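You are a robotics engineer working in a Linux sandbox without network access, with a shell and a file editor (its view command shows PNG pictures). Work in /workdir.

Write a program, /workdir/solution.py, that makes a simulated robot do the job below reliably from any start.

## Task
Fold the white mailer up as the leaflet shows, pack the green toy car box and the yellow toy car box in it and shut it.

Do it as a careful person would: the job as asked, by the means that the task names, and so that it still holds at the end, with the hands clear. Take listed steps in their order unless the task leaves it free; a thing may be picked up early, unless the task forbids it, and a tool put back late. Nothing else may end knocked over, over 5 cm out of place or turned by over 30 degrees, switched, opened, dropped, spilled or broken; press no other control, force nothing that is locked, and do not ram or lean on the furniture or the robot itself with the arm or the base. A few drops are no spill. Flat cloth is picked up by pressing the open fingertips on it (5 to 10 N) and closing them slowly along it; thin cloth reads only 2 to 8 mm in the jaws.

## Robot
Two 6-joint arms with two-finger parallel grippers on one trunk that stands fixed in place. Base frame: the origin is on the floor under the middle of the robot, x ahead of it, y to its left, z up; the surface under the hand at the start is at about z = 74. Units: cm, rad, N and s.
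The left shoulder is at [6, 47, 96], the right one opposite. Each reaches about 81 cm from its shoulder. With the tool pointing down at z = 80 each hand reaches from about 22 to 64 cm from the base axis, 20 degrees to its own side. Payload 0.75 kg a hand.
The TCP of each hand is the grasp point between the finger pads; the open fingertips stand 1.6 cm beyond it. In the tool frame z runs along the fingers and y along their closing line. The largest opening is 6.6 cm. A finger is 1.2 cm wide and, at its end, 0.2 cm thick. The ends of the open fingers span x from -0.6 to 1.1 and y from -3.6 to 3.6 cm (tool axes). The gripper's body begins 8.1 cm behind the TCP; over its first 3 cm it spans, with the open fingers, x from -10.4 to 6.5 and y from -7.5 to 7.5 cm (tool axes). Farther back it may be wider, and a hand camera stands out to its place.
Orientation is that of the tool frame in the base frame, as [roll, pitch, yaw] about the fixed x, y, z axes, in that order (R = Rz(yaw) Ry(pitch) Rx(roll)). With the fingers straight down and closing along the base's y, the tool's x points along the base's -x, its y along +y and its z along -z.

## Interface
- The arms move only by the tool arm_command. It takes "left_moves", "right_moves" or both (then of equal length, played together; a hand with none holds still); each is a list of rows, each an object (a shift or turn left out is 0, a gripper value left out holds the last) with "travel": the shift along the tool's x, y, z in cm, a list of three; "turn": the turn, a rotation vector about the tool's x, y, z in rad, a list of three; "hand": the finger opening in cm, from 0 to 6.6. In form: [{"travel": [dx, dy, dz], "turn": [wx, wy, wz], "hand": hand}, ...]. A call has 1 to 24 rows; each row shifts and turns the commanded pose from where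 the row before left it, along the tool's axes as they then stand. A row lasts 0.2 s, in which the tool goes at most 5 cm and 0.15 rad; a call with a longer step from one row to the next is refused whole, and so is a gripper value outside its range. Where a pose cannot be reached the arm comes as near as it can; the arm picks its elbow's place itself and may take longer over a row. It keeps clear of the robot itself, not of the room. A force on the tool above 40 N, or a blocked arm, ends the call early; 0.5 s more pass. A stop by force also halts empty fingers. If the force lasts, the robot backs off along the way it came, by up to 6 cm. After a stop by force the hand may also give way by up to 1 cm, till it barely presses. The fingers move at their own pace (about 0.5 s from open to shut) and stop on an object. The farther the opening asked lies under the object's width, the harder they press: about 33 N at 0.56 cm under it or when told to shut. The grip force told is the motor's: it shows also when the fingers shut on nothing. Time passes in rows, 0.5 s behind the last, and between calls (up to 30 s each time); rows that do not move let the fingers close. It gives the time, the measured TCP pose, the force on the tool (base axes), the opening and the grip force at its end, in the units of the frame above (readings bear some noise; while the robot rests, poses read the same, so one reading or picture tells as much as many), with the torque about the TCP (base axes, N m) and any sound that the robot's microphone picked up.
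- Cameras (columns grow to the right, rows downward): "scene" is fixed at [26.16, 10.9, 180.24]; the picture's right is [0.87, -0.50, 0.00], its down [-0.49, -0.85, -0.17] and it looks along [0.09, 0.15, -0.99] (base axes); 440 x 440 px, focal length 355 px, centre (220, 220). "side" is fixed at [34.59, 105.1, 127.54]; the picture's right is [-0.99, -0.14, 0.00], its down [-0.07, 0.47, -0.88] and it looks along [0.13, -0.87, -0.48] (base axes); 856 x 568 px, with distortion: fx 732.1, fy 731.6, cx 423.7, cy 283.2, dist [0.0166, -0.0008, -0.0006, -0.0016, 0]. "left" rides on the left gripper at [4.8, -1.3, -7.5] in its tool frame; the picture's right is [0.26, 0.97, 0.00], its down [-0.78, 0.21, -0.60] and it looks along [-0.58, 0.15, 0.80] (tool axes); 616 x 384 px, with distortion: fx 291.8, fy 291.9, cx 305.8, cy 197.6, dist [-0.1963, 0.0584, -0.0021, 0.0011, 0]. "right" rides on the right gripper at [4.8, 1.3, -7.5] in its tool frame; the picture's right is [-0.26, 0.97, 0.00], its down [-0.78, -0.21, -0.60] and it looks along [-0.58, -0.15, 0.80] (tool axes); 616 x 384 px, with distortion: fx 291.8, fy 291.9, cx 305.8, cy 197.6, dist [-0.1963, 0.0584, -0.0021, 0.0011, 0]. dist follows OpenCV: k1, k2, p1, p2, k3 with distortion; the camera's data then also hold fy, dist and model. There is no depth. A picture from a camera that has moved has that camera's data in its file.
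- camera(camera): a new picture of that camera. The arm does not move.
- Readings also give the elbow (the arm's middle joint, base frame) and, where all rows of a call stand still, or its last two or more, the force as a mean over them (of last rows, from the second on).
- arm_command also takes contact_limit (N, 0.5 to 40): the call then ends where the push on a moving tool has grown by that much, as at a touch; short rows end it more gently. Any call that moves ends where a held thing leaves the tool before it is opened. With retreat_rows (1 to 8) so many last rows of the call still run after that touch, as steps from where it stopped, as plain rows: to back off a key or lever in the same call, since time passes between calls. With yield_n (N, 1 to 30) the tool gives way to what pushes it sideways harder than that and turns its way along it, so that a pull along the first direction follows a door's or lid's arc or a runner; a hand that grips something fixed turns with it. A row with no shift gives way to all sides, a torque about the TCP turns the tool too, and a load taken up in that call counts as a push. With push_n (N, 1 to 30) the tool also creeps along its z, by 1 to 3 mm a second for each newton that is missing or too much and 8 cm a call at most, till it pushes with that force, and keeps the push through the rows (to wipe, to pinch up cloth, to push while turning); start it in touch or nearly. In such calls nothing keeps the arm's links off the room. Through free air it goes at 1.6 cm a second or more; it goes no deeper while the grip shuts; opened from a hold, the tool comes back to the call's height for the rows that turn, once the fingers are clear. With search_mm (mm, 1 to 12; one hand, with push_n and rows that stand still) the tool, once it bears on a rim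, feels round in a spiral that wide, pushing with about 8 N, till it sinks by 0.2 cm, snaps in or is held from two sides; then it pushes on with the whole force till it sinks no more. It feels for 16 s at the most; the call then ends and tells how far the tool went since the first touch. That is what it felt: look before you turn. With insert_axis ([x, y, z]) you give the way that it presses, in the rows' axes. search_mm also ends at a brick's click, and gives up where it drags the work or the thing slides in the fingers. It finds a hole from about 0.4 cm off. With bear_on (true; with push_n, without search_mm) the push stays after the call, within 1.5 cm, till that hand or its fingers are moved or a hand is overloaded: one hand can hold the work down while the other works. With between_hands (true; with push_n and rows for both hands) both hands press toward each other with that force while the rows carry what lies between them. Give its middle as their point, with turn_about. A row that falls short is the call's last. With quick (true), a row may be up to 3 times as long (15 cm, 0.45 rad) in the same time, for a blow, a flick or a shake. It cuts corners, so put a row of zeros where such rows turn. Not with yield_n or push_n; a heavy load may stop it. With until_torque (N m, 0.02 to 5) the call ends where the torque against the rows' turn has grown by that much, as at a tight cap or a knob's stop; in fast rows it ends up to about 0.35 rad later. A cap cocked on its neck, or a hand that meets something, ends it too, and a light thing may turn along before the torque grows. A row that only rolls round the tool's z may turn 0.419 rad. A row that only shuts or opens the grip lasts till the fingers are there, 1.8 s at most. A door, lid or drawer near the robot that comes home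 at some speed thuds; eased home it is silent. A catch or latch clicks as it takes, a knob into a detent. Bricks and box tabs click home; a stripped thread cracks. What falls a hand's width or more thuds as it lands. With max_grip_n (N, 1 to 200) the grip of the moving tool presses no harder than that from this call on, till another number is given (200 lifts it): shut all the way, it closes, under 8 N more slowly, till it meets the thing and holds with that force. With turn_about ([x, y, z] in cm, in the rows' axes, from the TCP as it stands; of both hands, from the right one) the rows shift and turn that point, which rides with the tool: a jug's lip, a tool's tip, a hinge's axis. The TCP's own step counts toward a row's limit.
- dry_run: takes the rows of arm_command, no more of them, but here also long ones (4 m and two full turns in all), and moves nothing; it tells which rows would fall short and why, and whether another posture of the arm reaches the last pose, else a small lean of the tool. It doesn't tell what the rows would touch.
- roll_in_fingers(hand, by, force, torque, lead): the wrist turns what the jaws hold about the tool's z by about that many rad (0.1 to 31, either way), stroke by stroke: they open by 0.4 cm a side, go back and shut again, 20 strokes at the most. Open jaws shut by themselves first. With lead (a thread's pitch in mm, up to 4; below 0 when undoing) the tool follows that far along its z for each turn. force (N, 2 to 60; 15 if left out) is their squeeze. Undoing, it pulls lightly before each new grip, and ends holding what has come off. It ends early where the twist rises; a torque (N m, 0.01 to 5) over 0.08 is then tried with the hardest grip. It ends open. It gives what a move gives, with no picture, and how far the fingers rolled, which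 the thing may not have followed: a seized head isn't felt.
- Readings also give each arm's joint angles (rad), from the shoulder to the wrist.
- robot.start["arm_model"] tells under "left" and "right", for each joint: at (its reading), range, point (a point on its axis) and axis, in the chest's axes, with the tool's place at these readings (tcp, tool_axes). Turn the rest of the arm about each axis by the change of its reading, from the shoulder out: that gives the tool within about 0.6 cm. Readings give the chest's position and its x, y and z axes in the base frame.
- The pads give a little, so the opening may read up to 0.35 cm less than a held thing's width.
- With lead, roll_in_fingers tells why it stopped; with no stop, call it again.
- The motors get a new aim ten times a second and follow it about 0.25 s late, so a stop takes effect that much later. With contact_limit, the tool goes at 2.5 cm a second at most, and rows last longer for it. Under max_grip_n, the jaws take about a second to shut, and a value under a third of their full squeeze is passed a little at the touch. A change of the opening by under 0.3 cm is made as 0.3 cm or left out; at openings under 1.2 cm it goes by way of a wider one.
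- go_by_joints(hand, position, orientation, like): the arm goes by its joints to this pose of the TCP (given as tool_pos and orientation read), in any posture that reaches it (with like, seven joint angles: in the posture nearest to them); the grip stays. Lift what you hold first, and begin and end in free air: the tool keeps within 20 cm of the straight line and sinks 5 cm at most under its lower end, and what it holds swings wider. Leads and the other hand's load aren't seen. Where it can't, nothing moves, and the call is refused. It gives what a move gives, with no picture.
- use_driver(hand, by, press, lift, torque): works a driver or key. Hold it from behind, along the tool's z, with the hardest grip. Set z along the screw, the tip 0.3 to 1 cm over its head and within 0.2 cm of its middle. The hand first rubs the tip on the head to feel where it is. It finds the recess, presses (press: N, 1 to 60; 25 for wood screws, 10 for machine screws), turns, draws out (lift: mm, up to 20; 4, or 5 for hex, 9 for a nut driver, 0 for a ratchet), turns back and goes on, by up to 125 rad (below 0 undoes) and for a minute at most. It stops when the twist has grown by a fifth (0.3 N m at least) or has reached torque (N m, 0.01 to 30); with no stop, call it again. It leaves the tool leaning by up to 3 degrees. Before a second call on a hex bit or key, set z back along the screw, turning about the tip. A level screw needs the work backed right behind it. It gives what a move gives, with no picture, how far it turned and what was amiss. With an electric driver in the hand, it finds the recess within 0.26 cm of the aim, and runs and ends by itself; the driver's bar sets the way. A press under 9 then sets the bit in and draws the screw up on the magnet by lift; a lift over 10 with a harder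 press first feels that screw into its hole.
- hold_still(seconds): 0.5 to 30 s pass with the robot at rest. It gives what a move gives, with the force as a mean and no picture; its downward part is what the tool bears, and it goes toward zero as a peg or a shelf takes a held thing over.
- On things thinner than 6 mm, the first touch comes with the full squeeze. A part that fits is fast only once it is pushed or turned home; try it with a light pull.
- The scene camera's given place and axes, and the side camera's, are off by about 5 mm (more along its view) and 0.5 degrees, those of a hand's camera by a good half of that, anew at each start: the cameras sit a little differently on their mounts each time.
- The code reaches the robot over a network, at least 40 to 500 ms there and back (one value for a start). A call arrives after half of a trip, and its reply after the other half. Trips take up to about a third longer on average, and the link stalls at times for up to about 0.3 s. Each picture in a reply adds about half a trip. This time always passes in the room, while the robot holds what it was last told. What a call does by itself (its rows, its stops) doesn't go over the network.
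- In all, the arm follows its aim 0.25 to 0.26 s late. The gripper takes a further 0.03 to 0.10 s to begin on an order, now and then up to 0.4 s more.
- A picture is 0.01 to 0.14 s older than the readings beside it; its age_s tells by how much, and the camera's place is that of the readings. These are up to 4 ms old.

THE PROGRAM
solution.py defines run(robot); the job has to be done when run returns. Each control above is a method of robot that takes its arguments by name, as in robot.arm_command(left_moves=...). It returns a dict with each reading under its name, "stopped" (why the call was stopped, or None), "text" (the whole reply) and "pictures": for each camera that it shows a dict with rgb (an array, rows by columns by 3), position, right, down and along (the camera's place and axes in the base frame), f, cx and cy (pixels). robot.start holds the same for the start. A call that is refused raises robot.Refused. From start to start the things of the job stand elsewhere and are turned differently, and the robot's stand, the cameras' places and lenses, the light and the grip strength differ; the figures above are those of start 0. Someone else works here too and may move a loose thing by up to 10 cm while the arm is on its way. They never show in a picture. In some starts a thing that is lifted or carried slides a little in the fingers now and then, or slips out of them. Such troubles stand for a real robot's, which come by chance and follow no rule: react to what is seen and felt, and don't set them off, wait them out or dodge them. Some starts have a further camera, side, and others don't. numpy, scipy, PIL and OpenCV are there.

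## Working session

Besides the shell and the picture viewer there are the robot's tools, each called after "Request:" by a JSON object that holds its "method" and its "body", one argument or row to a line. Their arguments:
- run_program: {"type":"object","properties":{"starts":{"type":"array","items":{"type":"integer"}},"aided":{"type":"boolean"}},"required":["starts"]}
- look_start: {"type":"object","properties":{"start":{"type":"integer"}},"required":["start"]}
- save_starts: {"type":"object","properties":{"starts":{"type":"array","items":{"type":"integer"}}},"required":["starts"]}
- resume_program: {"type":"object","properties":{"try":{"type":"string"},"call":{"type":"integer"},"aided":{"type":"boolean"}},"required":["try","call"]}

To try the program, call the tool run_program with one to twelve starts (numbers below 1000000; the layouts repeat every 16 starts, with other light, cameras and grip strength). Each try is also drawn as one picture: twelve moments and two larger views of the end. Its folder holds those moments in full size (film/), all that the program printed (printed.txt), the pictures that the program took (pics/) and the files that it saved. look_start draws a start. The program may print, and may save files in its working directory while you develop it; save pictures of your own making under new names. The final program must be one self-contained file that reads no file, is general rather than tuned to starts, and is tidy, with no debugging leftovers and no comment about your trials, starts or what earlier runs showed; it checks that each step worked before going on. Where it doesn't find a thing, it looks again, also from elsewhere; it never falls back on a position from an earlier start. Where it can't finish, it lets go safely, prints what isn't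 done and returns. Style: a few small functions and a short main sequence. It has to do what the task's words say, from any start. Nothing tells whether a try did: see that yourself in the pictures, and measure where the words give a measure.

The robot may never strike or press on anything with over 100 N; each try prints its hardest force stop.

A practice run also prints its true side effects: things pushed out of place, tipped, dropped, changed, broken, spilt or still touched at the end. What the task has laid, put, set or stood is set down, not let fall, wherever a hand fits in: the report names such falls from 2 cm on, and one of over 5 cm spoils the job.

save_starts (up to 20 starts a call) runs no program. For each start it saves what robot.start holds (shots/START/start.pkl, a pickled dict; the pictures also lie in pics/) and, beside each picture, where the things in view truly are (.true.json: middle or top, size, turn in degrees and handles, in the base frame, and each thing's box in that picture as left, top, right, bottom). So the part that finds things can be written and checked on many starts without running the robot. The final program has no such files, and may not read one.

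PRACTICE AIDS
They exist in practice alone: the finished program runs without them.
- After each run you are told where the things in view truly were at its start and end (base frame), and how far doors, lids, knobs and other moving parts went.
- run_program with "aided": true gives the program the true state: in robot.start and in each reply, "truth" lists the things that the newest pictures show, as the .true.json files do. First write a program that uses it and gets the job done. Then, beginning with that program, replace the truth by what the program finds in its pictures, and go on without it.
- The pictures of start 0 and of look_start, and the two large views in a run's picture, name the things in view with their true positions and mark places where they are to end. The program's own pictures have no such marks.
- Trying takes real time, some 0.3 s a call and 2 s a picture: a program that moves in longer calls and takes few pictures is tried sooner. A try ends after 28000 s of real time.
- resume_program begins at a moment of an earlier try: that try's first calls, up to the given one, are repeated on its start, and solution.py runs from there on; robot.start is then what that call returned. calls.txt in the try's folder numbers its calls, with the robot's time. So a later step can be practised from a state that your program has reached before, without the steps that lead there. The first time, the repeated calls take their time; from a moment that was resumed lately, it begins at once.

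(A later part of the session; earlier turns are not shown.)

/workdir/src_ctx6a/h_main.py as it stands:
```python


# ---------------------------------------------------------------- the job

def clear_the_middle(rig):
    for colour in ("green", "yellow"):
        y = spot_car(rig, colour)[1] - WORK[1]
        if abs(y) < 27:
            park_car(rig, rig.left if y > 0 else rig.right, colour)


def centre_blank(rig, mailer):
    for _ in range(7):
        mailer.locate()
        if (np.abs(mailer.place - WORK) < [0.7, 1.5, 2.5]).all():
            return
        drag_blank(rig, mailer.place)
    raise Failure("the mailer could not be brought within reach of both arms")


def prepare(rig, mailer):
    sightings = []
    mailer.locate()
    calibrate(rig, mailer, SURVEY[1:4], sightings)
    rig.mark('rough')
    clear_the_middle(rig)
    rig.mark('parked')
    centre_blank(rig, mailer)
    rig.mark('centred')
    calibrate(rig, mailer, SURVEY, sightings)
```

```bash
cd /workdir; cat src/e_fold.py
```

```text
# ---------------------------------------------------------------- folding

class Crease(namedtuple("Crease", "at out up length")):
    """A fold line through `at`; its flap lies along `out` and folds toward `up`."""

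    def along(self, angle):
        return np.cos(np.radians(angle)) * self.out + np.sin(np.radians(angle)) * self.up

    def point(self, angle, radius, behind=0.0):
        return self.at + radius * self.along(angle) - behind * self.along(angle + 90)

    def resistance(self, angle, radius):
        """The push that holds the flap at an angle."""
        bend = np.radians(min(angle, 17 + (angle - 17) / 3))
        return 1.5 * self.length * bend / radius * self.along(angle + 90)


def steps(start, end, step=10):
    return np.linspace(start, end, int(np.ceil(abs(end - start) / step)) + 1)[1:]


def ramp(x, xs, ys):
    return float(np.interp(x, xs, ys))


class Holder:
    """Shut fingers that pin the card to the table and push back against the other hand."""

    def __init__(self, mailer, arm, u, v, lean, push=22.0, camera=-Y, clear=5, rise=2.0, look=True):
        self.rig, self.frame, self.arm, self.rise = mailer.rig, mailer.frame, arm, rise
        at = lambda w, force=None: self.frame.seen_by(arm).pose([u, v, w], down(lean), camera, force=force)
        self.pose = at(CARD + 0.05, -push * Z)
        self.rig.travel({arm: at(1.2)}, clear, before_descent=mailer.confirm if look else None)
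        self.rig.move({arm: self.pose}, speed=2)

    def against(self, arm, path, speed):
        back = lambda pose: self.pose.force - (0 if pose.force is None else 0.7 * pose.force * [1, 1, 0])
        self.rig.move({arm: path, self.arm: [self.pose._replace(force=back(pose)) for pose in path]}, speed=speed)

    def leave(self):
        self.rig.move({self.arm: self.pose._replace(force=-3 * Z)})
        tip, R = self.arm.now[:2]
        away = tip + self.rise * Z - 12 * unit(R[:, 2] * [1, 1, 0])
        self.rig.move({self.arm: [Pose(tip + 0.3 * Z - (self.rise - 2) * R[:, 2], R), Pose(away, R)]})


def hold_inside(mailer, arm):
    return Holder(mailer, arm, 1.5, -1.3, 22, camera=Y + 0.5 * X, clear=9, rise=9.5)


def flick(rig, arm, holder, at, crease, width, preload, lift=60):
    """Raise a flap that lies flat; gives its crease as felt.

    One open finger is set on the table and drawn against the flap's free edge, carries the edge up
    by friction and lets it go, so that the flap stands off the table.
    """
    foot = crease.at * [1, 1, 0] + width * crease.out
    felt = lambda: (arm.now.tip - at(foot).tip) @ holder.frame.seen_by(arm).axes
    rig.travel({arm: at(foot + 0.9 * crease.out + 3 * Z)}, clear=8)
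    rig.move({arm: at(foot + 0.9 * crease.out + 0.8 * Z)}, speed=5)
    rig.move({arm: at(foot + 0.9 * crease.out, -4 * Z)}, speed=2)
    floor = np.clip(felt()[2], -0.4, 0.4) * Z
    holder.against(arm, [at(foot + floor + (1 - t) * 0.9 * crease.out, -t * preload * crease.out - 2.5 * Z)
                         for t in np.linspace(0.2, 1, 5)], speed=3)
    crease = crease._replace(at=crease.at + floor + np.clip(felt() @ crease.out, -0.5, 0.5) * crease.out)
    holder.against(arm, [at(crease.point(a, width - 0.1, 0.1), -preload * crease.along(a)) for a in (0.47 * lift, lift)], speed=20)
    holder.against(arm, [at(crease.point(lift, width + 0.8)), at(crease.point(0.6 * lift, width + 1.8))], speed=8)
    return crease


def push_path(at, crease, width, start, end, reach=1.5):
    """The finger gets in behind a flap that stands off the table and pushes it on."""
    path = []
    for angle in steps(start, end):
        radius = width - ramp(angle, [0, 50], [0.1, reach])
        force = crease.resistance(angle, radius) - ramp(angle, [10, 50], [4, 0]) * crease.along(angle)
        path.append(at(crease.point(angle, radius, 0.14), force, angle))
    return path


def fold_front_wall(mailer, effort, angle=162):
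    """Card springs back, so this wall, like each flap, is folded far past upright."""
    rig, arm, width = mailer.rig, mailer.rig.right, 6.01
    side = mailer.frame.seen_by(arm)
    holder = Holder(mailer, rig.left, -0.5, 4, 42)
    at = lambda point, force=None, a=0: side.pose(point, down(ramp(a, [30, 120], [9, 24]), -90), X, OPEN, -Y, force)
    wall = flick(rig, arm, holder, at, Crease(np.array([4, -5.4, 0.14]), -Y, Z, 17), width, 11.5 + 2.5 * effort)
    rig.move({arm: [at(wall.point(15, width + 1.2)), at(wall.point(3, width + 0.9))]}, speed=6)
    path = push_path(at, wall, width, 0, angle)
    holder.against(arm, [at(wall.point(3, width), 3 * Y)] + path, speed=6)
    rig.insist(arm, path[-1])
    holder.against(arm, push_path(at, wall, width, angle, 110) + [at(wall.point(80, r), a=100) for r in (4.5, 9)], speed=8)
    holder.leave()


def on_ear(side, wall, angle, grip=0.0, shift=0 * X, force=None):
    """Jaws on the back wall's ear, with the wall at an angle."""
    bend, slant = (ramp(angle, [0, 45, 90, 120, 150], ys) for ys in ([50, 36, 4, -27, -49], [0, 22, 33, 21, -3]))
    ear, held = (Crease(wall.point(a, 4.2), X, wall.along(a + 90), 5.6) for a in (angle, min(angle, 150)))
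    upright = wall.along(min(angle, 150))
    fingers = -np.cos(np.radians(slant)) * held.along(bend) - np.sin(np.radians(slant)) * upright
    return side.pose(ear.point(bend, 1.7, 0.14) + shift, fingers, -upright, grip, held.along(bend - 90), force)


def take_ear(mailer, start, effort):
    """Take the back wall's right ear between the jaws; gives the wall's crease as felt."""
    rig, arm = mailer.rig, mailer.rig.right
    side, wall = mailer.frame.seen_by(arm), Crease(np.array([8.49, 5.4, 0.14]), Y, Z, 17)
    if start > 0:
        rig.travel({arm: on_ear(side, wall, start, 5, 6 * X + Z)}, clear=9, before_descent=mailer.confirm)
        rig.move({arm: [on_ear(side, wall, start, grip) for grip in (5, 1.3)]}, speed=4)
        rig.grip(arm, 0, 25)
    else:
        holder = Holder(mailer, rig.left, 1, 8.4, 40)
        at = lambda point, force=None: side.pose(point, down(15), -Y, OPEN, X, force)
        ear = flick(rig, arm, holder, at, Crease(np.array([8.49, 8.4, 0.14]), X, Z, 5.6), 4.91, 11 + 2 * effort)
        wall = wall._replace(at=ear.at - 3 * Y)
        jaws = lambda grip, *shift: on_ear(side, wall, 0, grip, np.array(shift))
        rig.move({arm: [jaws(4, 4.6, -0.8, 1), jaws(4, 4.4, -0.8, -1.1)]}, speed=8)
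        holder.against(arm, [jaws(4, 1.8, -0.6, -1.1), jaws(4, 0, 0, 0), jaws(1.3, 0, 0, 0)], speed=4)
        rig.grip(arm, 0, 25)
        holder.leave()
    if not 0.08 < arm.width < 0.6:
        raise Failure("the ear is not between the jaws")
    return wall


def fold_back_wall(mailer, effort, angle=158):
    """Turn the back wall by its ear; the holding hand changes its place before the lid comes over."""
    rig, arm = mailer.rig, mailer.rig.right
    start = mailer.angle("back wall") * (mailer.angle("back wall") > 12)
    side, wall = mailer.frame.seen_by(arm), take_ear(mailer, start, effort)
    eased = lambda a, b: [on_ear(side, wall, a) for a in steps(a, b)]

    def turned(a, b, press):
        force = lambda a: wall.resistance(a, 4.2) - ramp(a, [50, 90, 120, 153], press) * wall.along(a)
        return [on_ear(side, wall, a, force=force(a)) for a in steps(a, b)]

    if start < 45:
        holder = Holder(mailer, rig.left, 2, -2.3, 42, push=25, camera=Y, look=False)
        holder.against(arm, turned(start, 85, [2, 2, 2, 2]) + eased(85, 45), speed=6)
        holder.leave()
    holder = Holder(mailer, rig.left, 14.2, -1, 42, push=25, look=False)
    path = turned(max(start, 45), angle, [3, 12, 9, 2])
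    holder.against(arm, path, speed=6)
    rig.insist(arm, path[-1])
    holder.against(arm, eased(angle, 88), speed=6)
    rig.grip(arm, 2.5)
    rig.move({arm: on_ear(side, wall, 88, 2.5, 6 * X + 2 * Z)})
    holder.leave()


def fold_ear(rig, arm, holder, end, angle=163):
    """Sweep the front (end = -1) or back (1) ear in with shut fingers, low enough to pass under the lid's wing."""
    side = holder.frame.seen_by(arm)
    ear = Crease(np.array([8.49, 5.6 * end, 1.3]), X, -end * Y, 5.6)
    camera = Y if end > 0 else 0.5 * Z - Y
    at = lambda point, a=0, force=None: side.pose(point, down(50, ramp(a, [60, 140], [0, -12 * end])), camera, force=force)

    def swept(a):
        behind = 0.27 + 0.5 * abs(np.cos(np.radians(a)))
        return at(ear.point(a, 3.3, behind), a, ear.resistance(a, 3.3))

    path = [swept(a) for a in steps(-15, angle, 15)]
    rig.travel({arm: at([11.5, 12.5 * end, 1.3] + 5 * X + 3 * Z)}, clear=8)
    holder.against(arm, [at([11, 12.5 * end, 1.3])] + path, speed=8)
    rig.insist(arm, path[-1])
    holder.against(arm, path[-2:-7:-1] + [at([18, 2 * end, 4])], speed=8)


def stand_front_wall(rig, arm, holder, angle, effort):
    """Push the front wall, which leans out at an angle, upright from outside."""
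    side, outside = holder.frame.seen_by(arm), 6.7 + 5.5 / np.tan(np.radians(np.clip(angle, 55, 78)))
    at = lambda u, v, w=2.6, force=None: side.pose([u, -v, w], down(52, -25), -Y, force=force)
    rig.travel({arm: at(17, outside - 1, 6)}, clear=8, posture=FLIPPED)
    holder.against(arm, [at(12, outside), at(6.5, outside - 0.5), at(6.5, 5.6 - 0.3 * effort, force=4 * Y)], speed=8)
    holder.against(arm, [at(6.5, 7.8), at(12, 7.8), at(17, 7, 6)], speed=12)


def on_lid(mailer, arm, u=1.5, height=15.2, grip=None, force=None):
    """Jaws across the open lid and its tuck flap, from above."""
    tilt = turn(X, mailer.angle("back wall") + 0.6 * mailer.angle("lid") - 90)
    return mailer.frame.seen_by(arm).pose([u, 5.4, 0] + height * tilt @ Z, tilt @ down(42), -X, grip, None, force)


def take_lid(mailer, arm, look=True):
    """Take the open lid and hold it upright, which also holds the mailer in its place."""
    rig, at = mailer.rig, partial(on_lid, mailer, arm)
    rig.travel({arm: at(13, 19, OPEN)}, clear=16, before_descent=mailer.confirm if look else None)
    rig.move({arm: [at(6, 18), at(grip=5), at(grip=1.5)]}, speed=6)
    rig.grip(arm, 0)
    if not 0.08 < arm.width < 1.0:
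        raise Failure("the lid is not between the jaws")
    mailer.folds.update({"back wall": 88.0, "lid": 0.0})
    rig.move({arm: at(force=-6 * Z)}, speed=3)


def leave_lid(mailer, arm, place):
    """Slide the mailer to a place by its lid and let go."""
    at, mailer.place = partial(on_lid, mailer, arm), place
    mailer.rig.move({arm: at()}, speed=4)
    mailer.rig.grip(arm, 4.5)
    mailer.rig.move({arm: [at(6, 18), at(16, 19)]})


OUTER_WALL = Crease(np.array([8.83, 0, 0.14]), X, Z, 11)


def raise_side(rig, arm, holder, effort):
    """Lift a side's whole flap, so that its three creases all begin to give."""
    side = holder.frame.seen_by(arm)
    at = lambda point, force=None, a=0: side.pose(point, down(ramp(a, [30, 120], [12, 24])), -Y, OPEN, X, force)
    arc = flick(rig, arm, holder, at, OUTER_WALL._replace(at=np.array([12.5, -0.5, 0.14])), 8.81, 9 + 2 * effort, 40)
    flap = arc._replace(at=arc.at - 3.67 * X)
    rig.move({arm: [at(flap.point(8, 14)), at(flap.point(1.5, 13.4))]}, speed=6)
    path = push_path(at, flap, 12.48, 0, 80)
    holder.against(arm, [at(flap.point(1.5, 12.48), -2 * X)] + path, speed=8)
    holder.against(arm, path[-2:-5:-1] + [at(flap.point(40, 15), a=80)], speed=10)


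def on_side(side, point, lean, grip, force=None, finger=-X):
    """Jaws across a side wall, with the inner finger (or another) at a point."""
    v, forward = ramp(lean, [5, 16], [-1.0, -2.4]), ramp(lean, [5, 16, 30], [18, 13, 10])
    pose = side.pose(np.array(point) + v * Y, turn(Y, lean) @ turn(X, forward) @ -Z, -Y, grip or 0, finger, force)
    return pose._replace(grip=grip)


def on_inner_wall(outer, roll, reach):
    """A point `reach` from the inner wall's hinge, with the outer wall and the roll over it at these angles."""
    hinge = OUTER_WALL.point(outer, 6.12) + 0.66 * OUTER_WALL.along(outer + roll / 2)
    return OUTER_WALL._replace(at=hinge).point(outer + roll, reach, 0.14)


def astride_side(side, roll, reach, height):
    """One fingertip on the inner wall, the other backing the upright outer wall."""
    a, b = on_inner_wall(88.5, roll, reach), OUTER_WALL.point(88.5, height, 0.14)
    return on_side(side, a, np.degrees(np.arctan2(a[2] - b[2], b[0] - a[0])), np.linalg.norm(a - b), -Z)


def roll_side(rig, arm, holder):
    """Stand the outer wall against the ears and roll the inner wall over them."""
    side = holder.frame.seen_by(arm)
    rig.move({arm: [on_side(side, [24, 0, 11], 30, 0), on_side(side, [23, 0, 2], 40, 0)]})
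    path = [on_side(side, on_inner_wall(outer, roll, reach), lean, grip, -X) for outer, roll, reach, lean, grip in (
        (20, 20, 4.3, 40, 0), (30, 30, 4, 40, 0), (45, 35, 3.7, 38, 1), (62, 38, 3.5, 36, 3), (80, 42, 3.5, 35, 5), (88, 60, 3.5, 35, 5.2))]
    holder.against(arm, [on_side(side, [20, 0, 3.5], 40, 0)] + path, speed=6)
    holder.against(arm, [astride_side(side, 82, 3.5, 4.2)], speed=3)


def close_side(rig, arm, side):
    """Pinch the inner wall against the outer one and slide down on them, which leads the tabs into their slots."""
    jaws, clicks = partial(on_side, side, finger=X), rig.clicks
    path = [astride_side(side, *row) for row in ((100, 3.5, 3.7), (112, 3.6, 3.2), (125, 3.9, 2.6), (138, 4.2, 2))]
    rig.move({arm: path + [jaws([9, 0, 1.9], 12, 4, -2 * Z), jaws([9, 0, 1.6], 2, 4, -2 * Z)]}, speed=3)
    for lean, grip in ((-1, 3.4), (-3, 2.8), (-2, 2.2), (0, 1.7), (2, 1.3)):
        rig.move({arm: jaws([9, 0, 1.6], lean, grip)}, speed=2)
    rig.grip(arm, 0, 7)
    if not 0.6 < arm.width < 1.5:
        raise Failure("the inner wall did not come against the outer wall")
    wall = side.local(arm.now.tip)[0]
    for w, lean, push in ((1.3, 3, 12), (1.0, 1, 17), (0.6, -3, 20)):
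        if rig.clicks < clicks + 2:
            rig.move({arm: jaws([wall, 0, w], lean, None, -push * Z)}, speed=1)
    rig.move({arm: jaws([wall, 0, 1.3], 2, None, -2 * Z)}, speed=2)
    return rig.clicks - clicks


def press_side(rig, arm, side, clicks):
    """Press a side wall's top until both of its tabs have clicked home."""
    wall, wanted = side.local(arm.now.tip)[0], rig.clicks + 2 - clicks
    over = lambda w, grip=0.35, force=None: on_side(side, [wall - 0.15, -0.9, w], 2, grip, force, 0 * X)
    rig.grip(arm, 2.8)
    rig.move({arm: [over(3.5, 2.8), over(7.8, 2.8)]}, speed=8)
    rig.move({arm: over(7.3)}, speed=2)
    if arm.width > 0.6:
        raise Failure("the side wall does not stay down")
    for push in (18, 22, 26):
        rig.settle({arm: over(7.3)})
        rig.move({arm: [over(6.5), over(6.35, force=-push * Z)]}, speed=2)
        rig.move({arm: [over(6.4, force=-2 * Z), over(7.3)]}, speed=2)
        if rig.clicks >= wanted:
            break
    rig.move({arm: [over(8.5), on_side(side, [wall + 9, -2, 10], 2, 0)]}, speed=8)
```

```bash
cd /workdir; cat src/f_pack.py src/g_lid.py
```

```text
# ---------------------------------------------------------------- the toy car boxes

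CAR_GRIP, CAR_HOLD = 8.0, 0.6                           # squeeze, and the fingertips' height over its bottom
PACKING_LEAN = 18                                       # keeps the hand clear of the upright lid


class Grasp(namedtuple("Grasp", "x y heading lean")):
    """Jaws across a toy car box: the hand's camera is toward `heading`, and the hand leans away from it."""

    def pose(self, height, grip=None):
        return Frame(self.x, self.y, self.heading).pose(height * Z, down(self.lean, 180), X, grip)

    def twist(self, arm):
        """The heading from 0 to 360 degrees, counted from where the wrist's range ends."""
        x, y = np.array(self[:2]) - (arm.mirror @ SHOULDER)[:2]
        return (self.heading - np.degrees(np.arctan2(y, x))) % 360

    def twisted(self, arm, twist):
        return self._replace(heading=self.heading + twist - self.twist(arm))


def choose_grasp(arm, place):
    """A way to take a toy car box that the arm reaches: if it can be, the one in which it is packed; or None."""
    for lean in (PACKING_LEAN, -18, 34, -34):
        for grasp in sorted((Grasp(*place[:2], place[2] + a, lean) for a in (0, 180)), key=lambda g: -arm.side * g.twist(arm)):
            poses = [grasp.pose(height) for height in (CAR_HOLD, 3.5, 9)]
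            joints = [arm.joints_for(pose, POSTURE) for pose in poses]
            if all(within_reach(q, 0.12) and q[2] > 0.5 and q[4] > 0.2 for q in joints) and all(map(clear_of_platform, poses)):
                return grasp
    return None


def draw_nearer(rig, arm, place):
    """Slide a toy car box toward the middle of the arm's reach, with shut fingers resting on it."""
    x, y = place[:2] - (arm.mirror @ SHOULDER)[:2]
    frame, lean = Frame(*place[:2], np.degrees(np.arctan2(y, x))), ramp(np.hypot(x, y), [40, 62], [0, 35])
    top, shift = frame.pose(CAR[2] * Z, down(lean, 180), -X), 8 * unit((arm.home - frame.origin) * [1, 1, 0])
    rig.travel({arm: top._replace(tip=top.tip + Z)}, clear=8)
    way = [(0, -6 * Z), (shift, shift / 4 - 6 * Z), (shift, None), (shift + 7 * Z, None)]
    rig.move({arm: [top._replace(tip=top.tip + step, force=force) for step, force in way]}, speed=4)


def spot_car(rig, colour):
    """Look for a toy car box from above, then with the hands' cameras from several places."""
    for u in (None, 31, 14, 22):
        if u:
            rig.travel({arm: Pose(arm.home + 10 * Z, arm.goal.R) for arm in rig.arms})
            stand_clear(rig, u, [Y])
        for arm in (None, *rig.arms):
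            place = find_car(rig.look(arm), colour)
            if place is not None:
                return place
    raise Failure(f"the {colour} toy car box was not found")


def nearer_arm(rig, place):
    return rig.left if place[1] > WORK[1] else rig.right


def holds_car(arm):
    return abs(arm.width - CAR[1] + 0.1) < 0.45 and arm.squeeze > 2


def pick_car(rig, arm, colour, place):
    """Take a toy car box, looking at it again just before the fingers go down; gives the grasp."""
    for clear in (9, 3.5, 3.5, 3.5, 3.5):
        grasp = choose_grasp(arm, place)
        if grasp is None:
            draw_nearer(rig, arm, place)
            break
        rig.travel({arm: grasp.pose(3.5, OPEN)}, clear)
        place = find_car(rig.look(arm), colour)
        if place is None:
            break
        askew = (place[2] - grasp.heading + 90) % 180 - 90
        if np.linalg.norm(place[:2] - grasp[:2]) > 0.8 or abs(askew) > 5:
            continue
        grasp = Grasp(*place[:2], grasp.heading + askew, grasp.lean)
        rig.move({arm: [grasp.pose(2.5), grasp.pose(CAR_HOLD)]}, speed=5)
        rig.settle({arm: grasp.pose(CAR_HOLD)}, 0.2)
        rig.grip(arm, 0, CAR_GRIP)
        if holds_car(arm):
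            return grasp
        let_go_of_car(rig, arm)
    raise Failure(f"the {colour} toy car box was not picked up")


def let_go_of_car(rig, arm, opening=OPEN):
    rig.grip(arm, opening)
    rig.move({arm: Pose(arm.goal.tip + 3 * Z, arm.goal.R)}, speed=6)


def carry(rig, arm, way, speed):
    rig.move({arm: way}, speed, go_on=lambda: holds_car(arm))
    if not holds_car(arm):
        raise Failure("the toy car box slipped out of the fingers")


def carry_low(rig, arm, start, end):
    """Carry a toy car box level and just off the table, making a wide turn in free room beside the mailer."""
    first, last = start.twist(arm), end.twist(arm)
    via = Grasp(38.5, WORK[1] - 29 * arm.side, 0, start.lean)
    stages = [start, via.twisted(arm, first), via.twisted(arm, last), end] if abs(last - first) > 50 else [start, end]
    carry(rig, arm, start.pose(2.5), 5)
    carry(rig, arm, [Grasp(*row[:2], 0, start.lean).twisted(arm, row[2]).pose(2.5) for a, b in zip(stages, stages[1:])
                     for row in np.linspace([*a[:2], a.twist(arm)], [*b[:2], b.twist(arm)], 4)[1:]], 10)


def set_down(rig, arm, grasp, floor, opening=OPEN):
    rig.move({arm: grasp.pose(floor + CAR_HOLD + 1)}, speed=5)
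    rig.move({arm: grasp.pose(floor + CAR_HOLD - 0.1)._replace(force=-Z)}, speed=2)
    let_go_of_car(rig, arm, opening)


def put_aside(rig, arm, grasp):
    """Lay the held toy car box where it is out of the way and easy to take again."""
    aside = Grasp(51, WORK[1] - 30 * arm.side, 180 * (grasp.lean < 0) - 10 * arm.side, grasp.lean)
    carry_low(rig, arm, grasp, aside)
    set_down(rig, arm, aside, 0)
    rig.move({arm: aside.pose(16)})


def note_if_packed(mailer, colour, place):
    if place is not None and (np.abs(mailer.frame.local(np.r_[place[:2], TABLE])[:2]) < [7.5, 4.5]).all():
        mailer.contents.add(colour)


def pack_car(mailer, colour):
    """Lay a toy car box in its own half of the mailer, allowing for where it sits in the fingers."""
    rig, frame, place = mailer.rig, mailer.frame, spot_car(mailer.rig, colour)
    note_if_packed(mailer, colour, place)
    if colour in mailer.contents:
        return
    arm = nearer_arm(rig, place)
    half = arm.side * (-1 if colour == "green" else 1)
    at = lambda u, v: Grasp(*frame.seen_by(arm)([u, v, 0])[:2], frame.place[2] + 90, PACKING_LEAN)
    over = [at(u, v).pose(8.5) for u, v in ((15, -1), (6, -0.3), (2.55 * half, 0.3))]
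    grasp = pick_car(rig, arm, colour, place)
    if grasp.lean != PACKING_LEAN:
        return put_aside(rig, arm, grasp)
    carry_low(rig, arm, grasp, at(18, -2))
    mailer.confirm()
    carry(rig, arm, over, 10)
    rig.settle({arm: over[-1]})
    seen = find_car(rig.look(arm), colour, arm.now.tip[2] - TABLE - CAR_HOLD)
    ahead = np.inf if seen is None else (np.r_[seen[:2], 0] - arm.now.tip) @ frame.axes[:, 1]
    if abs(ahead) > 1.5:
        carry(rig, arm, over[1::-1] + [at(24, -2).pose(8.5)], 10)
        return set_down(rig, arm, at(24, -2), 0)
    set_down(rig, arm, at(2.55 * half, 0.45 - ahead), CARD, 4.7)
    rig.move({arm: at(2.55 * half, 0).pose(9, 5)}, speed=10)
    note_if_packed(mailer, colour, find_car(rig.look(arm), colour, CARD))
    rig.move({arm: at(17, -2).pose(12)}, speed=10)


# ---------------------------------------------------------------- shutting

LID = Crease(np.array([0, 5.4, 6.24]), Z, -Y, 15.4)


def fold_wing(mailer, arm, other, angle=160):
    """Sweep a wing in while the other hand holds the lid."""
    rig, side = mailer.rig, mailer.frame.seen_by(arm)
    wing = Crease(np.array([7.7, 5.4, 11.8]), X, -Y, 9.5)
    at = lambda point, a, force=None: side.pose(point, down(70, ramp(a, [0, 150], [20, -22])), Z, force=force)
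    path = [at(wing.point(a, 4.2, 0.35), a, wing.resistance(a, 4.2)) for a in steps(-25, angle, 15)]
    rig.travel({arm: at([19, 10, 13], 0)}, clear=12)
    take_lid(mailer, other)
    rig.move({arm: [at(wing.point(-30, 5), 0)] + path}, speed=6)
    rig.insist(arm, path[-1])
    rig.move({arm: path[-2:-8:-1] + [at([16, 0, 12], 80)]}, speed=8)


def tuck_crease(lid):
    return Crease(LID.point(lid, 10.4), LID.along(lid), LID.along(lid + 90), 14.5)


class Backstop(Holder):
    """A fingertip behind the back wall, so that the mailer cannot slide away."""

    def __init__(self, mailer, arm):
        self.rig, self.frame, self.arm = mailer.rig, mailer.frame, arm
        self.pose = self.at(0, 6.0)._replace(force=np.zeros(3))
        self.rig.travel({arm: self.at(13, 10)}, clear=8, before_descent=mailer.confirm)
        self.rig.move({arm: [self.at(3, 8), self.at(0, 6.5)]}, speed=8)
        self.rig.settle({arm: self.pose})

    def at(self, u, v):
        return self.frame.seen_by(self.arm).pose([u, v, 4.6], down(55, 30), Z - 0.3 * Y)

    def leave(self):
        self.rig.move({self.arm: [self.at(2, 8.5), self.at(15, 11)]})


def crease_tuck(rig, arm, stop, angle=104):
    """Take the tuck flap by its side and bend it forward."""
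    side = stop.frame.seen_by(arm)

    def at(t, u=5.6, grip=None, force=None):
        flap = tuck_crease(t / 8)
        return side.pose(flap.point(t, 3.0) + u * X, -np.sin(1.25) * X - np.cos(1.25) * flap.along(t), flap.along(t), grip, None, force)

    rig.travel({arm: at(0, 12, 4)}, clear=17)
    rig.move({arm: [at(0), at(0, grip=1.5)]}, speed=6)
    rig.grip(arm, 0)
    stop.against(arm, [at(t, force=t / 80 * Y - 2 * Z) for t in steps(0, angle)], speed=6)
    stop.against(arm, [at(t) for t in steps(angle, 58)], speed=6)
    rig.grip(arm, 2.5)
    rig.move({arm: at(58, 13)})


def shut_lid(rig, arm, stop):
    """One fingertip folds the tuck flap on while the other backs the lid; together they carry it behind the front wall."""
    side = stop.frame.seen_by(arm)

    def jaws(point, tilt, grip, force=None, finger=-Y):
        return side.pose(point + 0.5 * X, turn(X, tilt) @ down(ramp(point[2], [9, 13.5, 18], [5, 28, 45])), X, grip, finger, force)

    def pushing(lid, tuck, grip, tilt):
        flap = tuck_crease(lid)
        return jaws(flap.point(tuck, 4, 0.35), tilt, grip, flap.resistance(tuck, 4))

    def astride(lid, tuck, reach=3.6):
        a, b = tuck_crease(lid).point(tuck, reach, 0.2), LID.point(lid, 6.6, 0.2)
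        tilt = np.degrees(np.arctan2(b[2] - a[2], b[1] - a[1]))
        return jaws(a, tilt, np.linalg.norm(a - b), 2.5 * LID.along(lid + tuck + 90) + 2 * LID.along(lid + 90))

    over = tuck_crease(3).point(52, 4, 1.5)
    rig.travel({arm: jaws(over + 12 * X, 0, OPEN)}, clear=17)
    rig.move({arm: jaws(over, 0, OPEN)})
    path = [pushing(*row) for row in ((4, 54, OPEN, 0), (14, 68, OPEN, 0), (17, 85, OPEN, -3), (18, 98, 5.8, -6))]
    stop.against(arm, path + [astride(lid, 110, ramp(lid, [22, 56], [3.9, 3.4])) for lid in steps(14, 56)], speed=8)
    stop.against(arm, [astride(64, 108, 3.2), astride(70, 104, 2.8)], speed=3)
    press = lambda lid, tilt, force: jaws(LID.point(lid, 6.6, 0.2), tilt, 5.2, force * LID.along(lid + 90), Y)
    stop.against(arm, [press(71, 25, 2)._replace(grip=4.8), press(73, 10, 2), press(80, -5, 3), press(90, -14, 4)], speed=3)
    rig.move({arm: press(90, -14, 12)})
    rig.move({arm: [press(90, -14, 2), press(60, -10, 0)]}, speed=4)
    stop.leave()
    rig.move({arm: jaws(np.array([17, -5, 12]), 0, OPEN)})
```

```bash
cd /workdir; cat src/h_main.py; cat dev/dv.py; cat dev/mock.py
```

```text
# ---------------------------------------------------------------- the steps

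# `act` gets the number of earlier attempts; `check` looks whether the step is done.
Step = namedtuple("Step", "name act check attempts", defaults=(4,))
ENDS = {"front": -1, "back": 1}
SIDE_PARTS = "outer wall", "wall top", "inner wall"


def sweep(name, low, high, step):
    return [{name: angle} for angle in range(low, high + 1, step)]


WALLS = sweep("back wall", 51, 99, 3), sweep("front wall", 52, 104, 4)


def centre(mailer, place, slack):
    """Bring the mailer back to where the next step can reach it."""
    for _ in range(4):
        if mailer.lies_at(place, slack):
            return
        if mailer.angle("back wall") < 74 or mailer.angle("left outer wall") < 10:
            drag_blank(mailer, place)
        else:
            arm = nearer_arm(mailer.rig, mailer.place - [0, 4, 0])
            take_lid(mailer, arm)
            leave_lid(mailer, arm, place)
        mailer.inspect({}, *WALLS if mailer.angle("back wall") >= 50 else ())
    raise Failure("the mailer could not be brought back within reach")


def survey_step(mailer, poses, sightings):
    def act(_):
        mailer.locate()
        calibrate(mailer.rig, mailer, poses, sightings)
        surveyed.append(poses)

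    surveyed = []
    return Step("find the mailer and check the arms against it", act, lambda: bool(surveyed), 2)


def parking_step(rig, colour):
    in_the_way = lambda place: abs(place[1] - WORK[1]) < 27

    def act(_):
        place = spot_car(rig, colour)
        if in_the_way(place):
            arm = nearer_arm(rig, place)
            put_aside(rig, arm, pick_car(rig, arm, colour, place))

    return Step(f"move the {colour} toy car box out of the way", act, lambda: not in_the_way(spot_car(rig, colour)), 6)


def fetching_step(mailer):
    def check():
        mailer.locate()
        return mailer.lies_at(WORK, [0.7, 1.5, 2.5])

    def act(attempt):
        if attempt or not check():
            drag_blank(mailer, WORK)

    return Step("bring the mailer within reach of both arms", act, check, 8)


def wall_step(mailer, end, fold, *scans):
    def act(attempt):
        centre(mailer, WORK + [0.3, 0, 0], [1.3, 2, 4])
        fold(mailer, attempt)

    def check():
        mailer.inspect({f"{end} wall": 82}, sweep(f"{end} wall", 0, 105, 3), *scans)
        return mailer.angle(f"{end} wall") > 64

    return Step(f"fold the {end} wall up", act, check)


def ears_step(mailer, arm, other):
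    ears = {f"{arm.name} {end} ear": sign for end, sign in ENDS.items()}

    def act(_):
        centre(mailer, *STANDING)
        holder = hold_inside(mailer, other)
        for name, end in ears.items():
            if mailer.angle(name) < 78:
                fold_ear(mailer.rig, arm, holder, end)
        holder.leave()

    def check():
        mailer.inspect(dict.fromkeys(ears, 93), *WALLS, *(sweep(name, -35, 115, 5) for name in ears))
        return min(map(mailer.angle, ears)) >= 78

    return Step(f"fold the {arm.name} ears in", act, check)


def standing_step(mailer):
    rig = mailer.rig

    def act(attempt):
        centre(mailer, *STANDING)
        holder = hold_inside(mailer, rig.right)
        stand_front_wall(rig, rig.left, holder, mailer.angle("front wall"), attempt)
        holder.leave()

    def check():
        mailer.inspect({}, *WALLS)
        return mailer.angle("front wall") > 79

    return Step("stand the front wall upright", act, check)


def side_step(mailer, arm, other):
    rig, parts = mailer.rig, [f"{arm.name} {part}" for part in SIDE_PARTS]

    def act(attempt):
        centre(mailer, *STANDING)
        holder, side = hold_inside(mailer, other), mailer.frame.seen_by(arm)
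        if sum(map(mailer.angle, parts)) < 35:
            raise_side(rig, arm, holder, attempt)
        roll_side(rig, arm, holder)
        holder.leave()
        take_lid(mailer, other, look=False)
        press_side(rig, arm, side, close_side(rig, arm, side))
        leave_lid(mailer, other, WORK)

    def check():
        shapes = [(90, 90, 90)] + [(outer, roll / 2, roll / 2) for outer in range(0, 76, 15) for roll in range(0, 121, 20)]
        mailer.inspect(dict.fromkeys(parts, 90), [dict(zip(parts, shape)) for shape in shapes], *WALLS)
        return min(map(mailer.angle, parts)) > 80

    return Step(f"fold the {arm.name} side wall up and lock it", act, check)


def packing_step(mailer, colour):
    def act(_):
        centre(mailer, WORK, [1.3, 1.5, 3])
        pack_car(mailer, colour)

    def check():
        mailer.inspect()
        return colour in mailer.contents

    return Step(f"pack the {colour} toy car box", act, check, 7)


def wing_step(mailer, arm, other, place):
    name = f"{arm.name} wing"

    def act(attempt):
        centre(mailer, WORK, [1.5, 1.8, 4])
        fold_wing(mailer, arm, other, 160 + 3 * attempt)
        leave_lid(mailer, other, place)

    def check():
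        mailer.inspect({name: 90}, sweep("lid", -12, 12, 3), sweep(name, 0, 120, 4))
        return mailer.angle(name) > 83

    return Step(f"fold the lid's {name} in", act, check)


def shutting_step(mailer):
    rig = mailer.rig

    def act(_):
        if mailer.angle("tuck") < 20:
            centre(mailer, SHUTTING, [1.3, 1.5, 3])
        stop = Backstop(mailer, rig.left)
        if mailer.angle("tuck") < 35:
            crease_tuck(rig, rig.right, stop)
        shut_lid(rig, rig.right, stop)

    def check():
        mailer.inspect({"lid": 90, "tuck": 90}, sweep("lid", -6, 93, 3), sweep("tuck", 0, 110, 5))
        return mailer.angle("lid") > 84

    return Step("shut the lid", act, check)


def plan_job(mailer):
    """The steps in the leaflet's order."""
    rig, sightings = mailer.rig, []
    left, right = rig.arms
    return [
        survey_step(mailer, SURVEY[1:4], sightings),
        *(parking_step(rig, colour) for colour in COLOURS),
        fetching_step(mailer),
        survey_step(mailer, SURVEY, sightings),
        wall_step(mailer, "front", fold_front_wall, *(sweep(f"{arm.name} front ear", -48, 24, 6) for arm in rig.arms)),
        wall_step(mailer, "back", fold_back_wall, WALLS[1]),
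        ears_step(mailer, right, left), ears_step(mailer, left, right),
        standing_step(mailer),
        side_step(mailer, left, right), side_step(mailer, right, left),
        *(packing_step(mailer, colour) for colour in COLOURS),
        wing_step(mailer, left, right, WORK), wing_step(mailer, right, left, SHUTTING),
        shutting_step(mailer),
    ]


def back_off(rig):
    """Let go of whatever the hands hold and draw them back; a toy car box is set down first."""
    for arm in sorted(rig.arms, key=lambda arm: arm.now.tip[2]):
        loaded = holds_car(arm)
        with suppress(Failure):
            if loaded:
                tip, R = arm.now[:2]
                rig.move({arm: Pose(np.r_[tip[:2], TABLE + CAR_HOLD + 0.1], R)}, speed=4)
        with suppress(Failure):
            rig.grip(arm, min(arm.width + 1.5, OPEN) if loaded or arm.width < 0.1 else OPEN)
            tip, R = arm.now[:2]
            rig.move({arm: [Pose(tip - 7 * R[:, 2] + rise * Z, R) for rise in (0.5, 3)]}, speed=8)


def carry_out(rig, step):
    for attempt in range(step.attempts):
        try:
            step.act(attempt)
        except Failure as trouble:
            print(f"{step.name}: {trouble}")
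            back_off(rig)
        if step.check():
            return
    raise Failure(f"no success in {step.attempts} attempts")


def run(robot):
    rig = Rig(robot)
    todo = plan_job(Mailer(rig))
    try:
        while todo:
            carry_out(rig, todo[0])
            todo.pop(0)
        print("The mailer is folded, packed and shut.")
    except Failure as trouble:
        back_off(rig)
        print(f"Stopped: {trouble}. Not done: {'; '.join(step.name for step in todo)}.")
"""dev helpers on top of src/*.py"""
import sys,os,re,pickle,glob,json,traceback,builtins
for _f in sorted(glob.glob('/workdir/src/[a-y]_*.py')): exec(compile(open(_f).read(),_f,'exec'))
QUIET=[0]; MOCK=[0]
def print(*a,**k):
    if MOCK[0]: return
    if QUIET[0]:
        with open('dev.txt','a') as o: builtins.print(*a,**k,file=o)
    else: builtins.print(*a,**k)
np.set_printoptions(precision=2,suppress=True,linewidth=200)
def site(frames=None): return '>'.join(f'{f.name}:{f.lineno}' for f in frames or traceback.extract_stack() if re.search(r'src/[d-g]_',f.filename))
def tfolds(T):
    if isinstance(T,list): T={t['name'].replace('white mailer ',''):t for t in T}
    K={k.replace('lid wing','wing').replace('tuck flap','tuck'):t['now'] for k,t in T.items() if 'now' in t}
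    if 'white mailer' in T and 'yaw' in T['white mailer']:
        v=turn(Z,T['white mailer']['yaw'])[:,1]
        def ang(k,out):
            a=np.array(T[k]['axis']); a=a*(1 if abs(a[2])>.3 and a[2]>0 or abs(a[2])<=.3 and a@v*out*(1 if T[k]['pivot'][2]<76 and (np.array(T[k]['pivot'])-T['white mailer']['centre'])@v*out>5.4 else -1)>0 else -1)
            return float(np.degrees(np.arctan2(a[2],a@v*out)))
        for h in('left','right'):
            for e,out in(('front',-1),('back',1)):
                if f'{h} {e} ear' in T and f'{e} wall' not in K: K[f'{e} wall']=ang(f'{h} {e} ear',out)
        for h in('left','right'):
            if f'{h} lid wing' in T and 'lid' not in K and 'back wall' in K: K['lid']=(ang(f'{h} lid wing',1)-K['back wall']+90)%360-90
    return K
class Counter:
    def __init__(s,robot): s.r=robot; s.n=0; s.K={}; s.T={}; s.start=robot.start; s.Refused=robot.Refused; s.m=None
    def __getattr__(s,k):
        f=getattr(s.r,k)
        def g(**kw):
            r=f(**kw); s.n+=1
            if MOCK[0]: return r
            if 'truth' in r and r.get('pictures'):
                s.truth=r['truth']; s.K.update(tfolds(s.truth)); s.T.update({t['name'].replace('white mailer ',''):t for t in s.truth})
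            with open('log.pkl','ab') as o: pickle.dump(dict(n=s.n,kind=k,kw=kw,r={a:b for a,b in r.items() if a!='pictures'},site=site(),place=s.m.place,K=dict(s.K),arms={a.name:(a.offset,a.aimed,a.push) for a in s.m.rig.arms}),o)
            extra=[l[:150] for l in r.get('text','').split('\n') if l and not re.match(r'(t:|left_|right_|chest|stops so|left joints|right joints)',l)] if k!='camera' else []
            if extra: print(s.n,'>>',site(),extra)
            return r
        return g
def readlog(run):
    L=[]
    with open(sorted(glob.glob(f'/workdir/runs/{run}*'))[-1]+'/log.pkl','rb') as f:
        while True:
            try: L.append(pickle.load(f))
            except EOFError: return L
AB={n:''.join(w[0] for w in n.split())+('g' if 'wing' in n else '') for n in PANELS}
_measure=Mailer.measure
def measure(s,views,expected,scans):
    before=s.place.copy(),dict(s.folds); _measure(s,views,expected,scans); c=s.rig.robot
    if MOCK[0]: return
    tp=np.array([*c.T['white mailer']['centre'][:2],c.T['white mailer']['yaw']]) if c.T else s.place
    with open('views.pkl','ab') as o: pickle.dump((c.n,[(v.raw,v.R,v.eye,v.hidden) for v in views],expected,scans,before,tp,dict(c.K)),o)
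    K=c.K or s.folds; told=s.__dict__.setdefault('told',{}); err=lambda k:s.angle(k)-K[k]; e=(s.place-tp+[0,0,180])%[999,999,360]; e=np.r_[(s.place-tp)[:2],e[2]-180]
    print(c.n,'SEEN',tp.round(1),e.round(1) if np.abs(e/[.5,.5,1.5]).max()>1 else '',' '.join(f"{AB[k]}{a:.0f}"+(f"{err(k):+.0f}" if abs(err(k))>4.5 else '') for k,a in K.items() if abs(a-told.get(k,0))>3 or (any(k in x[0] for x in scans) and abs(err(k))>4.5)))
    told.update(K)
Mailer.measure=measure
_view=View.__init__
def view(s,picture,*a): _view(s,picture,*a); s.raw=picture
View.__init__=view
_flick=flick
def flick(rig,arm,holder,at,crease,width,*a):
    r=_flick(rig,arm,holder,at,crease,width,*a); c=rig.robot
    if c.T:
        c.camera(camera=arm.name); k={6.01:'front wall',4.91:'right back ear',8.81:arm.name+' inner wall'}[width]
        print(c.n,'FLICK',AB[k],round(c.K.get(k,-99)),round(c.K.get(arm.name+' wall top',0)),(r.at-crease.at).round(2))
    return r
_back=back_off
def back_off(rig):
    print(rig.robot.n,'BACKOFF',site(traceback.extract_tb(sys.exc_info()[2]))); _back(rig)
SHORT='survey1 parkg parky fetch survey2 front back rears lears walls lside rside green yellow lwing rwing shut'.split()
def setup(robot,resume=None):
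    c=Counter(robot); QUIET[0]=1; st=None
    if resume:
        st=pickle.load(open(glob.glob(f'/workdir/runs/{resume[0]}*')[0]+f'/state/{resume[1]}.pkl','rb'))
        c.n=st['n']; c.start=st['start']; c.K=st.get('K',{})
    b=Rig(c); m=c.m=Mailer(b); robot.rig=b
    if st:
        for a in b.arms: a.__dict__.update(st[a.name])
        m.place,m.folds,b.scene_pose,m.contents=st['mailer']
    return b,m
def mark(b,m,name):
    if MOCK[0]: return
    r=b.robot.hold_still(seconds=0.5); [a.read(r) for a in b.arms]; os.makedirs('state',exist_ok=True)
    pickle.dump(dict(n=b.robot.n,start=dict(b.robot.start),K=b.robot.K,mailer=(m.place,m.folds,b.scene_pose,m.contents),left=b.left.__dict__,right=b.right.__dict__),open(f'state/{name}.pkl','wb'))
    print('MARK',name,b.robot.n)
def drive(robot,resume=None,until=None):
    b,m=setup(robot,resume); S=dict(zip(SHORT,plan_job(m)))
    for k in SHORT[SHORT.index(resume[1])+1 if resume else 0:]:
        try: carry_out(b,S[k])
        except Failure as e:
            print('FAILED',k,e); builtins.print('FAILED',k,e); back_off(b); return
        mark(b,m,k)
        if k==until: break
def rejoin(robot,resume):
    """state from a mark, arms as they are now"""
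    b,m=setup(robot,resume)
    for a in b.arms: a.read(robot.start); a.resync()
    return b,m
def show(b,m,arm,tag,*names):
    c=b.robot; c.camera(camera=arm.name); F=m.frame.seen_by(arm); R=F.axes.T@arm.now.R[:,2]
    print(c.n,tag,F.local(arm.now.tip),f'lean {np.degrees(np.arctan2(-R[0],-R[2])):.0f} w{arm.width:.2f} g{arm.squeeze:.0f} F',(arm.force@F.axes).round(),[round(c.K.get(k,-99),1) for k in names or [f'{arm.name} {p}' for p in SIDE_PARTS]],'clicks',b.clicks)

def _spy(name):
    f=globals()[name]
    def g(rig,arm,*a):
        r=f(rig,arm,*a); c=rig.robot
        if c.T and not MOCK[0]: show(rig,c.m,arm,name,*[f'{arm.name} {p}' for p in SIDE_PARTS],'front wall','back wall')
        return r
    globals()[name]=g
for _n in('raise_side','roll_side','close_side','press_side'): _spy(_n)
"""Offline check of a solution.py: reach, joint limits, table, platform and hand-hand clearance."""
import sys,os,pickle,itertools; sys.path.insert(0,'/workdir/dev')
from dv import *
from builtins import print
import dv
def box(x,y,z): return np.array(list(itertools.product(x,y,z)),float)
def parts(h,w):
    g=w/2; P=[]
    for s in(1,-1):
        P.append(np.vstack([box((-.55,.6),(s*g,s*(g+.2)),(1.6,)),box((-2.9,2.9),(s*(g+.4),s*(g+2.7)),(-4.7,)),box((-2,2),(s*(g+.6),s*(g+2.7)),(-7.7,))]))
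    P.append(np.vstack([box((-1.8,1.8),(-7.5,7.5),(-7.7,-10.4)),box((-3.2,3.2),(-1.5,1.5),(-10.4,))]))
    s=-1 if h=='left' else 1
    P.append(np.vstack([box((4.2,6.5),(s*.2,s*2.5),(-7.2,-9.6)),box((2,),(0,),(-9,))]))
    P.append(np.vstack([box((-10.4,-6),(-2.3,2.3),(-9.5,-14)),box((-2,),(-1,1),(-13,))]))
    P.append(box((-2.6,2.6),(-2.8,2.8),(-10.4,-22.5)))
    return P
def dist(A,B):
    v=A.mean(0)-B.mean(0)
    if v@v>900: return 9.
    for i in range(60):
        s=A[np.argmin(A@v)]-B[np.argmax(B@v)]; d=v-s
        if d@d<1e-9 or v@v<1e-4 or v@d<1e-3*(v@v): break
        v=v-d*min(1,v@d/(d@d))
    return np.linalg.norm(v)
def plat(P):
    return min(dist(P,box((-5,16.9),(y-10,y+10),(70,83))) for y in [P[:,1].mean()])
NAMES=['f','f','rail','cam','d405','body','arm']
def cards(F,folds):
    C={}
    for n,(R,t) in place_panels(folds).items():
        if folds.get(n,0) is None or n=='base' or n in folds.get('skip',()): continue
        P=np.array([[u,v,w] for u,v in PANELS[n].outline for w in(0,CARD)])@R.T+t
        if P[:,2].max()>0.5: C[''.join(w[0] for w in n.split())+('g' if 'wing' in n else '')]=F(P)
    return C
import traceback
def where(): return site()[-60:]
class Refused(Exception): pass
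class Mock:
    Refused=Refused
    def __init__(s,start,state=None):
        s.start=start; s.arm={h:Arm(h,start) for h in('left','right')}; s.n=0
        if state:
            for h,a in s.arm.items(): a.__dict__.update(state[h])
            s.n=state['n']
        s.c={h:a.command.copy() for h,a in s.arm.items()}; s.q={h:a.q.copy() for h,a in s.arm.items()}; s.w={h:a.width for h,a in s.arm.items()}; s.rig=None; s.rows=0
    def world(s,h):
        a=s.arm[h]; q=s.q[h]+(getattr(s.rig,h).offset if s.rig else 0)
        p,R=a.forward(q); P=[x@R.T+p for x in parts(h,s.w[h])]
        pl=chain(q)[2]@a.mirror; e,w=pl[2],pl[3]; d=(e-w)/30; cube=box((-2.2,2.2),(-2.2,2.2),(-2.2,2.2))
        P.append(np.vstack([cube+w+d*2,cube*1.2+w+d*10,cube*.8+e]))
        return P
    def thick(s,h):
        w=site()
        return .9 if 'roll_side' in w else .18 if 'take_' in w else 0
    def reply(s,stopped=None):
        r=dict(stopped=stopped,text='',pictures={})
        for h,a in s.arm.items():
            p,R=a.forward(s.q[h])
            r.update({h+'_gripper_force':9,h+'_tool_pos':list(p),h+'_orientation':list(Rotation.from_matrix(R).as_euler('xyz')),h+'_width':max(s.w[h],s.thick(h)),h+'_contact_force':[0,0,0],h+'_moment':[0,0,0],h+'_joint angles':np.insert(s.q[h],2,0)})
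        return r
    def arm_command(s,left_moves=None,right_moves=None,**kw):
        M={h:m for h,m in(('left',left_moves),('right',right_moves)) if m}; worst={}; hits={}; s.n+=1
        def note(k,v):
            if k not in worst or v<worst[k]: worst[k]=v
        for i in range(len(next(iter(M.values())))):
            s.rows+=1
            for h,m in M.items():
                a=s.arm[h]; p,R=a.forward(s.c[h]); row=dict(travel=[0,0,0],turn=[0,0,0])|m[i]
                note(h[0]+' step',min(5-np.linalg.norm(row['travel']),(.15-np.linalg.norm(row['turn']))*10))
                q=a.inverse(p+R@row['travel'],R@spin(row['turn']),s.c[h]); s.w[h]=row.get('hand',s.w[h])
                m_=np.minimum(q-JOINT_LOW,JOINT_HIGH-q); note(h[0]+' joint%d'%m_.argmin(),m_.min()*10-0.3); note(h[0]+' sing',abs(q[4])*10-1.5); note(h[0]+' jump',0.5-np.abs(q-s.c[h]).max())
                s.c[h]=q; sag=a.lead(q,0*q,np.zeros(3)); f=a.lead(q,1+0*q,np.zeros(3))-sag
                s.q[h]=row.get('_q',s.q[h])
            W={h:s.world(h) for h in s.c}
            for h in M:
                note(h[0]+' table',min(x[:,2].min() for x in W[h][2:])-74.3-0.7)
                note(h[0]+' plat',min(plat(x) for x in W[h])-1.5)
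            note('hands',min(dist(a,b) for a in W['left'] for b in W['right'])-2.0)
        bad={k:round(float(v),1) for k,v in worst.items() if v<0}
        if bad: print(s.tag,s.n,where(),'** MOCK',bad)
        if hits: print(s.tag,s.n,where(),'** MOCK card',' '.join(f"{k}[{v[0][0]}-{v[-1][0]}]{min(d for _,d in v):.1f}" for k,v in hits.items()),'of',i+1)
        return s.reply()
    def hold_still(s,**kw): s.n+=1; return s.reply()
    def camera(s,camera): s.n+=1; return dict(stopped=None,truth=[],pictures={camera:s.start['pictures'].get(camera)})
def simulate(start,seed=0):
    M=Mock(pickle.load(open(f'/workdir/shots/{start}/start.pkl','rb'))); M.tag=f'[{start}]'
    rs=np.random.RandomState(seed*100+start); T={}
    for f in glob.glob(f'/workdir/shots/{start}/pics/*.true.json'): T.update({t['name']:t for t in json.load(open(f))['things'] if 'centre' in t})
    W={k:np.array([*T[n]['centre'][:2],T[n]['yaw']],float) for k,n in dict(m='white mailer',green='green toy car box',yellow='yellow toy car box').items()}
    if seed:
        for k in('green','yellow'): W[k]+=rs.uniform(-1,1,3)*[6,6,8]; W[k][0]=np.clip(W[k][0],24,58)
    def locate(s,*a): dv.stand_clear(s.rig); s.place=W['m']
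    dv.Mailer.locate=locate; dv.Mailer.confirm=lambda s:None; dv.sight_blank=lambda *a:True; dv.Rig.look=lambda s,arm=None:namedtuple('V','R eye')(0,0)
    def adjust(rig,S):
        for a in rig.arms: a.offset=np.radians(np.clip(rs.randn(6)*[1.5,1,1.5,2.5,2.5,2.5],-5,5))*bool(seed)
    dv.adjust=adjust
    def measure(s,views,expected,scans):
        W['m']=s.place=s.place+rs.uniform(-1,1,3)*[.4,.5,2]*bool(seed)+[(.4 if len(scans)>1 and 'lid' not in scans[0][0] else 0)*bool(seed),0,0]
        s.folds={**s.folds,**expected}
        if any('ear' in k for k in expected): s.folds.update({'front wall':rs.uniform(62,80),'back wall':rs.uniform(58,75)})
        elif len(scans)==2 and not expected and 'front wall' in scans[1][0] and 'right front ear' in s.folds and 'left front ear' in s.folds: s.folds.update({'front wall':82,'back wall':82})
        if any('outer' in k for k in expected): s.folds.update({'front wall':88,'back wall':88})
    dv.Mailer.measure=measure
    def drag(m,goal): O['drag_blank'](m,goal); W['m']=m.place=goal+rs.uniform(-1,1,3)*[.6,1.4,2.4]*bool(seed)
    dv.drag_blank=drag
    dv.find_car=lambda v,c,floor=0:(M.__dict__.update(colour=c),W[c] if floor<1 else np.r_[min(M.rig.arms,key=lambda a:abs(a.now.tip[1]-5)).now.tip[:2],0])[1]; dv.holds_car=lambda a:True
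    def set_down(rig,arm,frame,*a): O['set_down'](rig,arm,frame,*a); W[M.colour]=np.array(frame[:3])
    dv.set_down=set_down
    def nearer(rig,arm,place): O['draw_nearer'](rig,arm,place); W[M.colour][:2]+=8*unit(arm.home[:2]-place[:2])
    dv.draw_nearer=nearer
    def back(rig):
        e=sys.exc_info()
        if 'not picked' in str(e[1]): print(M.tag,'drawn'); return
        print(M.tag,M.n,'FAIL',e[1],site(traceback.extract_tb(e[2]))[-70:]); raise KeyboardInterrupt
    dv.back_off=back
    try: dv.drive(M)
    except KeyboardInterrupt: pass
    return M
O=dict(draw_nearer=dv.draw_nearer,drag_blank=dv.drag_blank,set_down=dv.set_down)
os.makedirs('/tmp/mock',exist_ok=True); os.chdir('/tmp/mock')
r0=dv.Arm.row; dv.Arm.row=lambda a,q,*k:dict(r0(a,q,*k),_q=q); dv.MOCK[0]=1
if __name__=='__main__':
    for k in eval(sys.argv[1]) if len(sys.argv)>1 else [14]: M=simulate(k,int(sys.argv[2]) if len(sys.argv)>2 else 0)
    print('mock done',M.n,'calls',M.rows,'rows')
```

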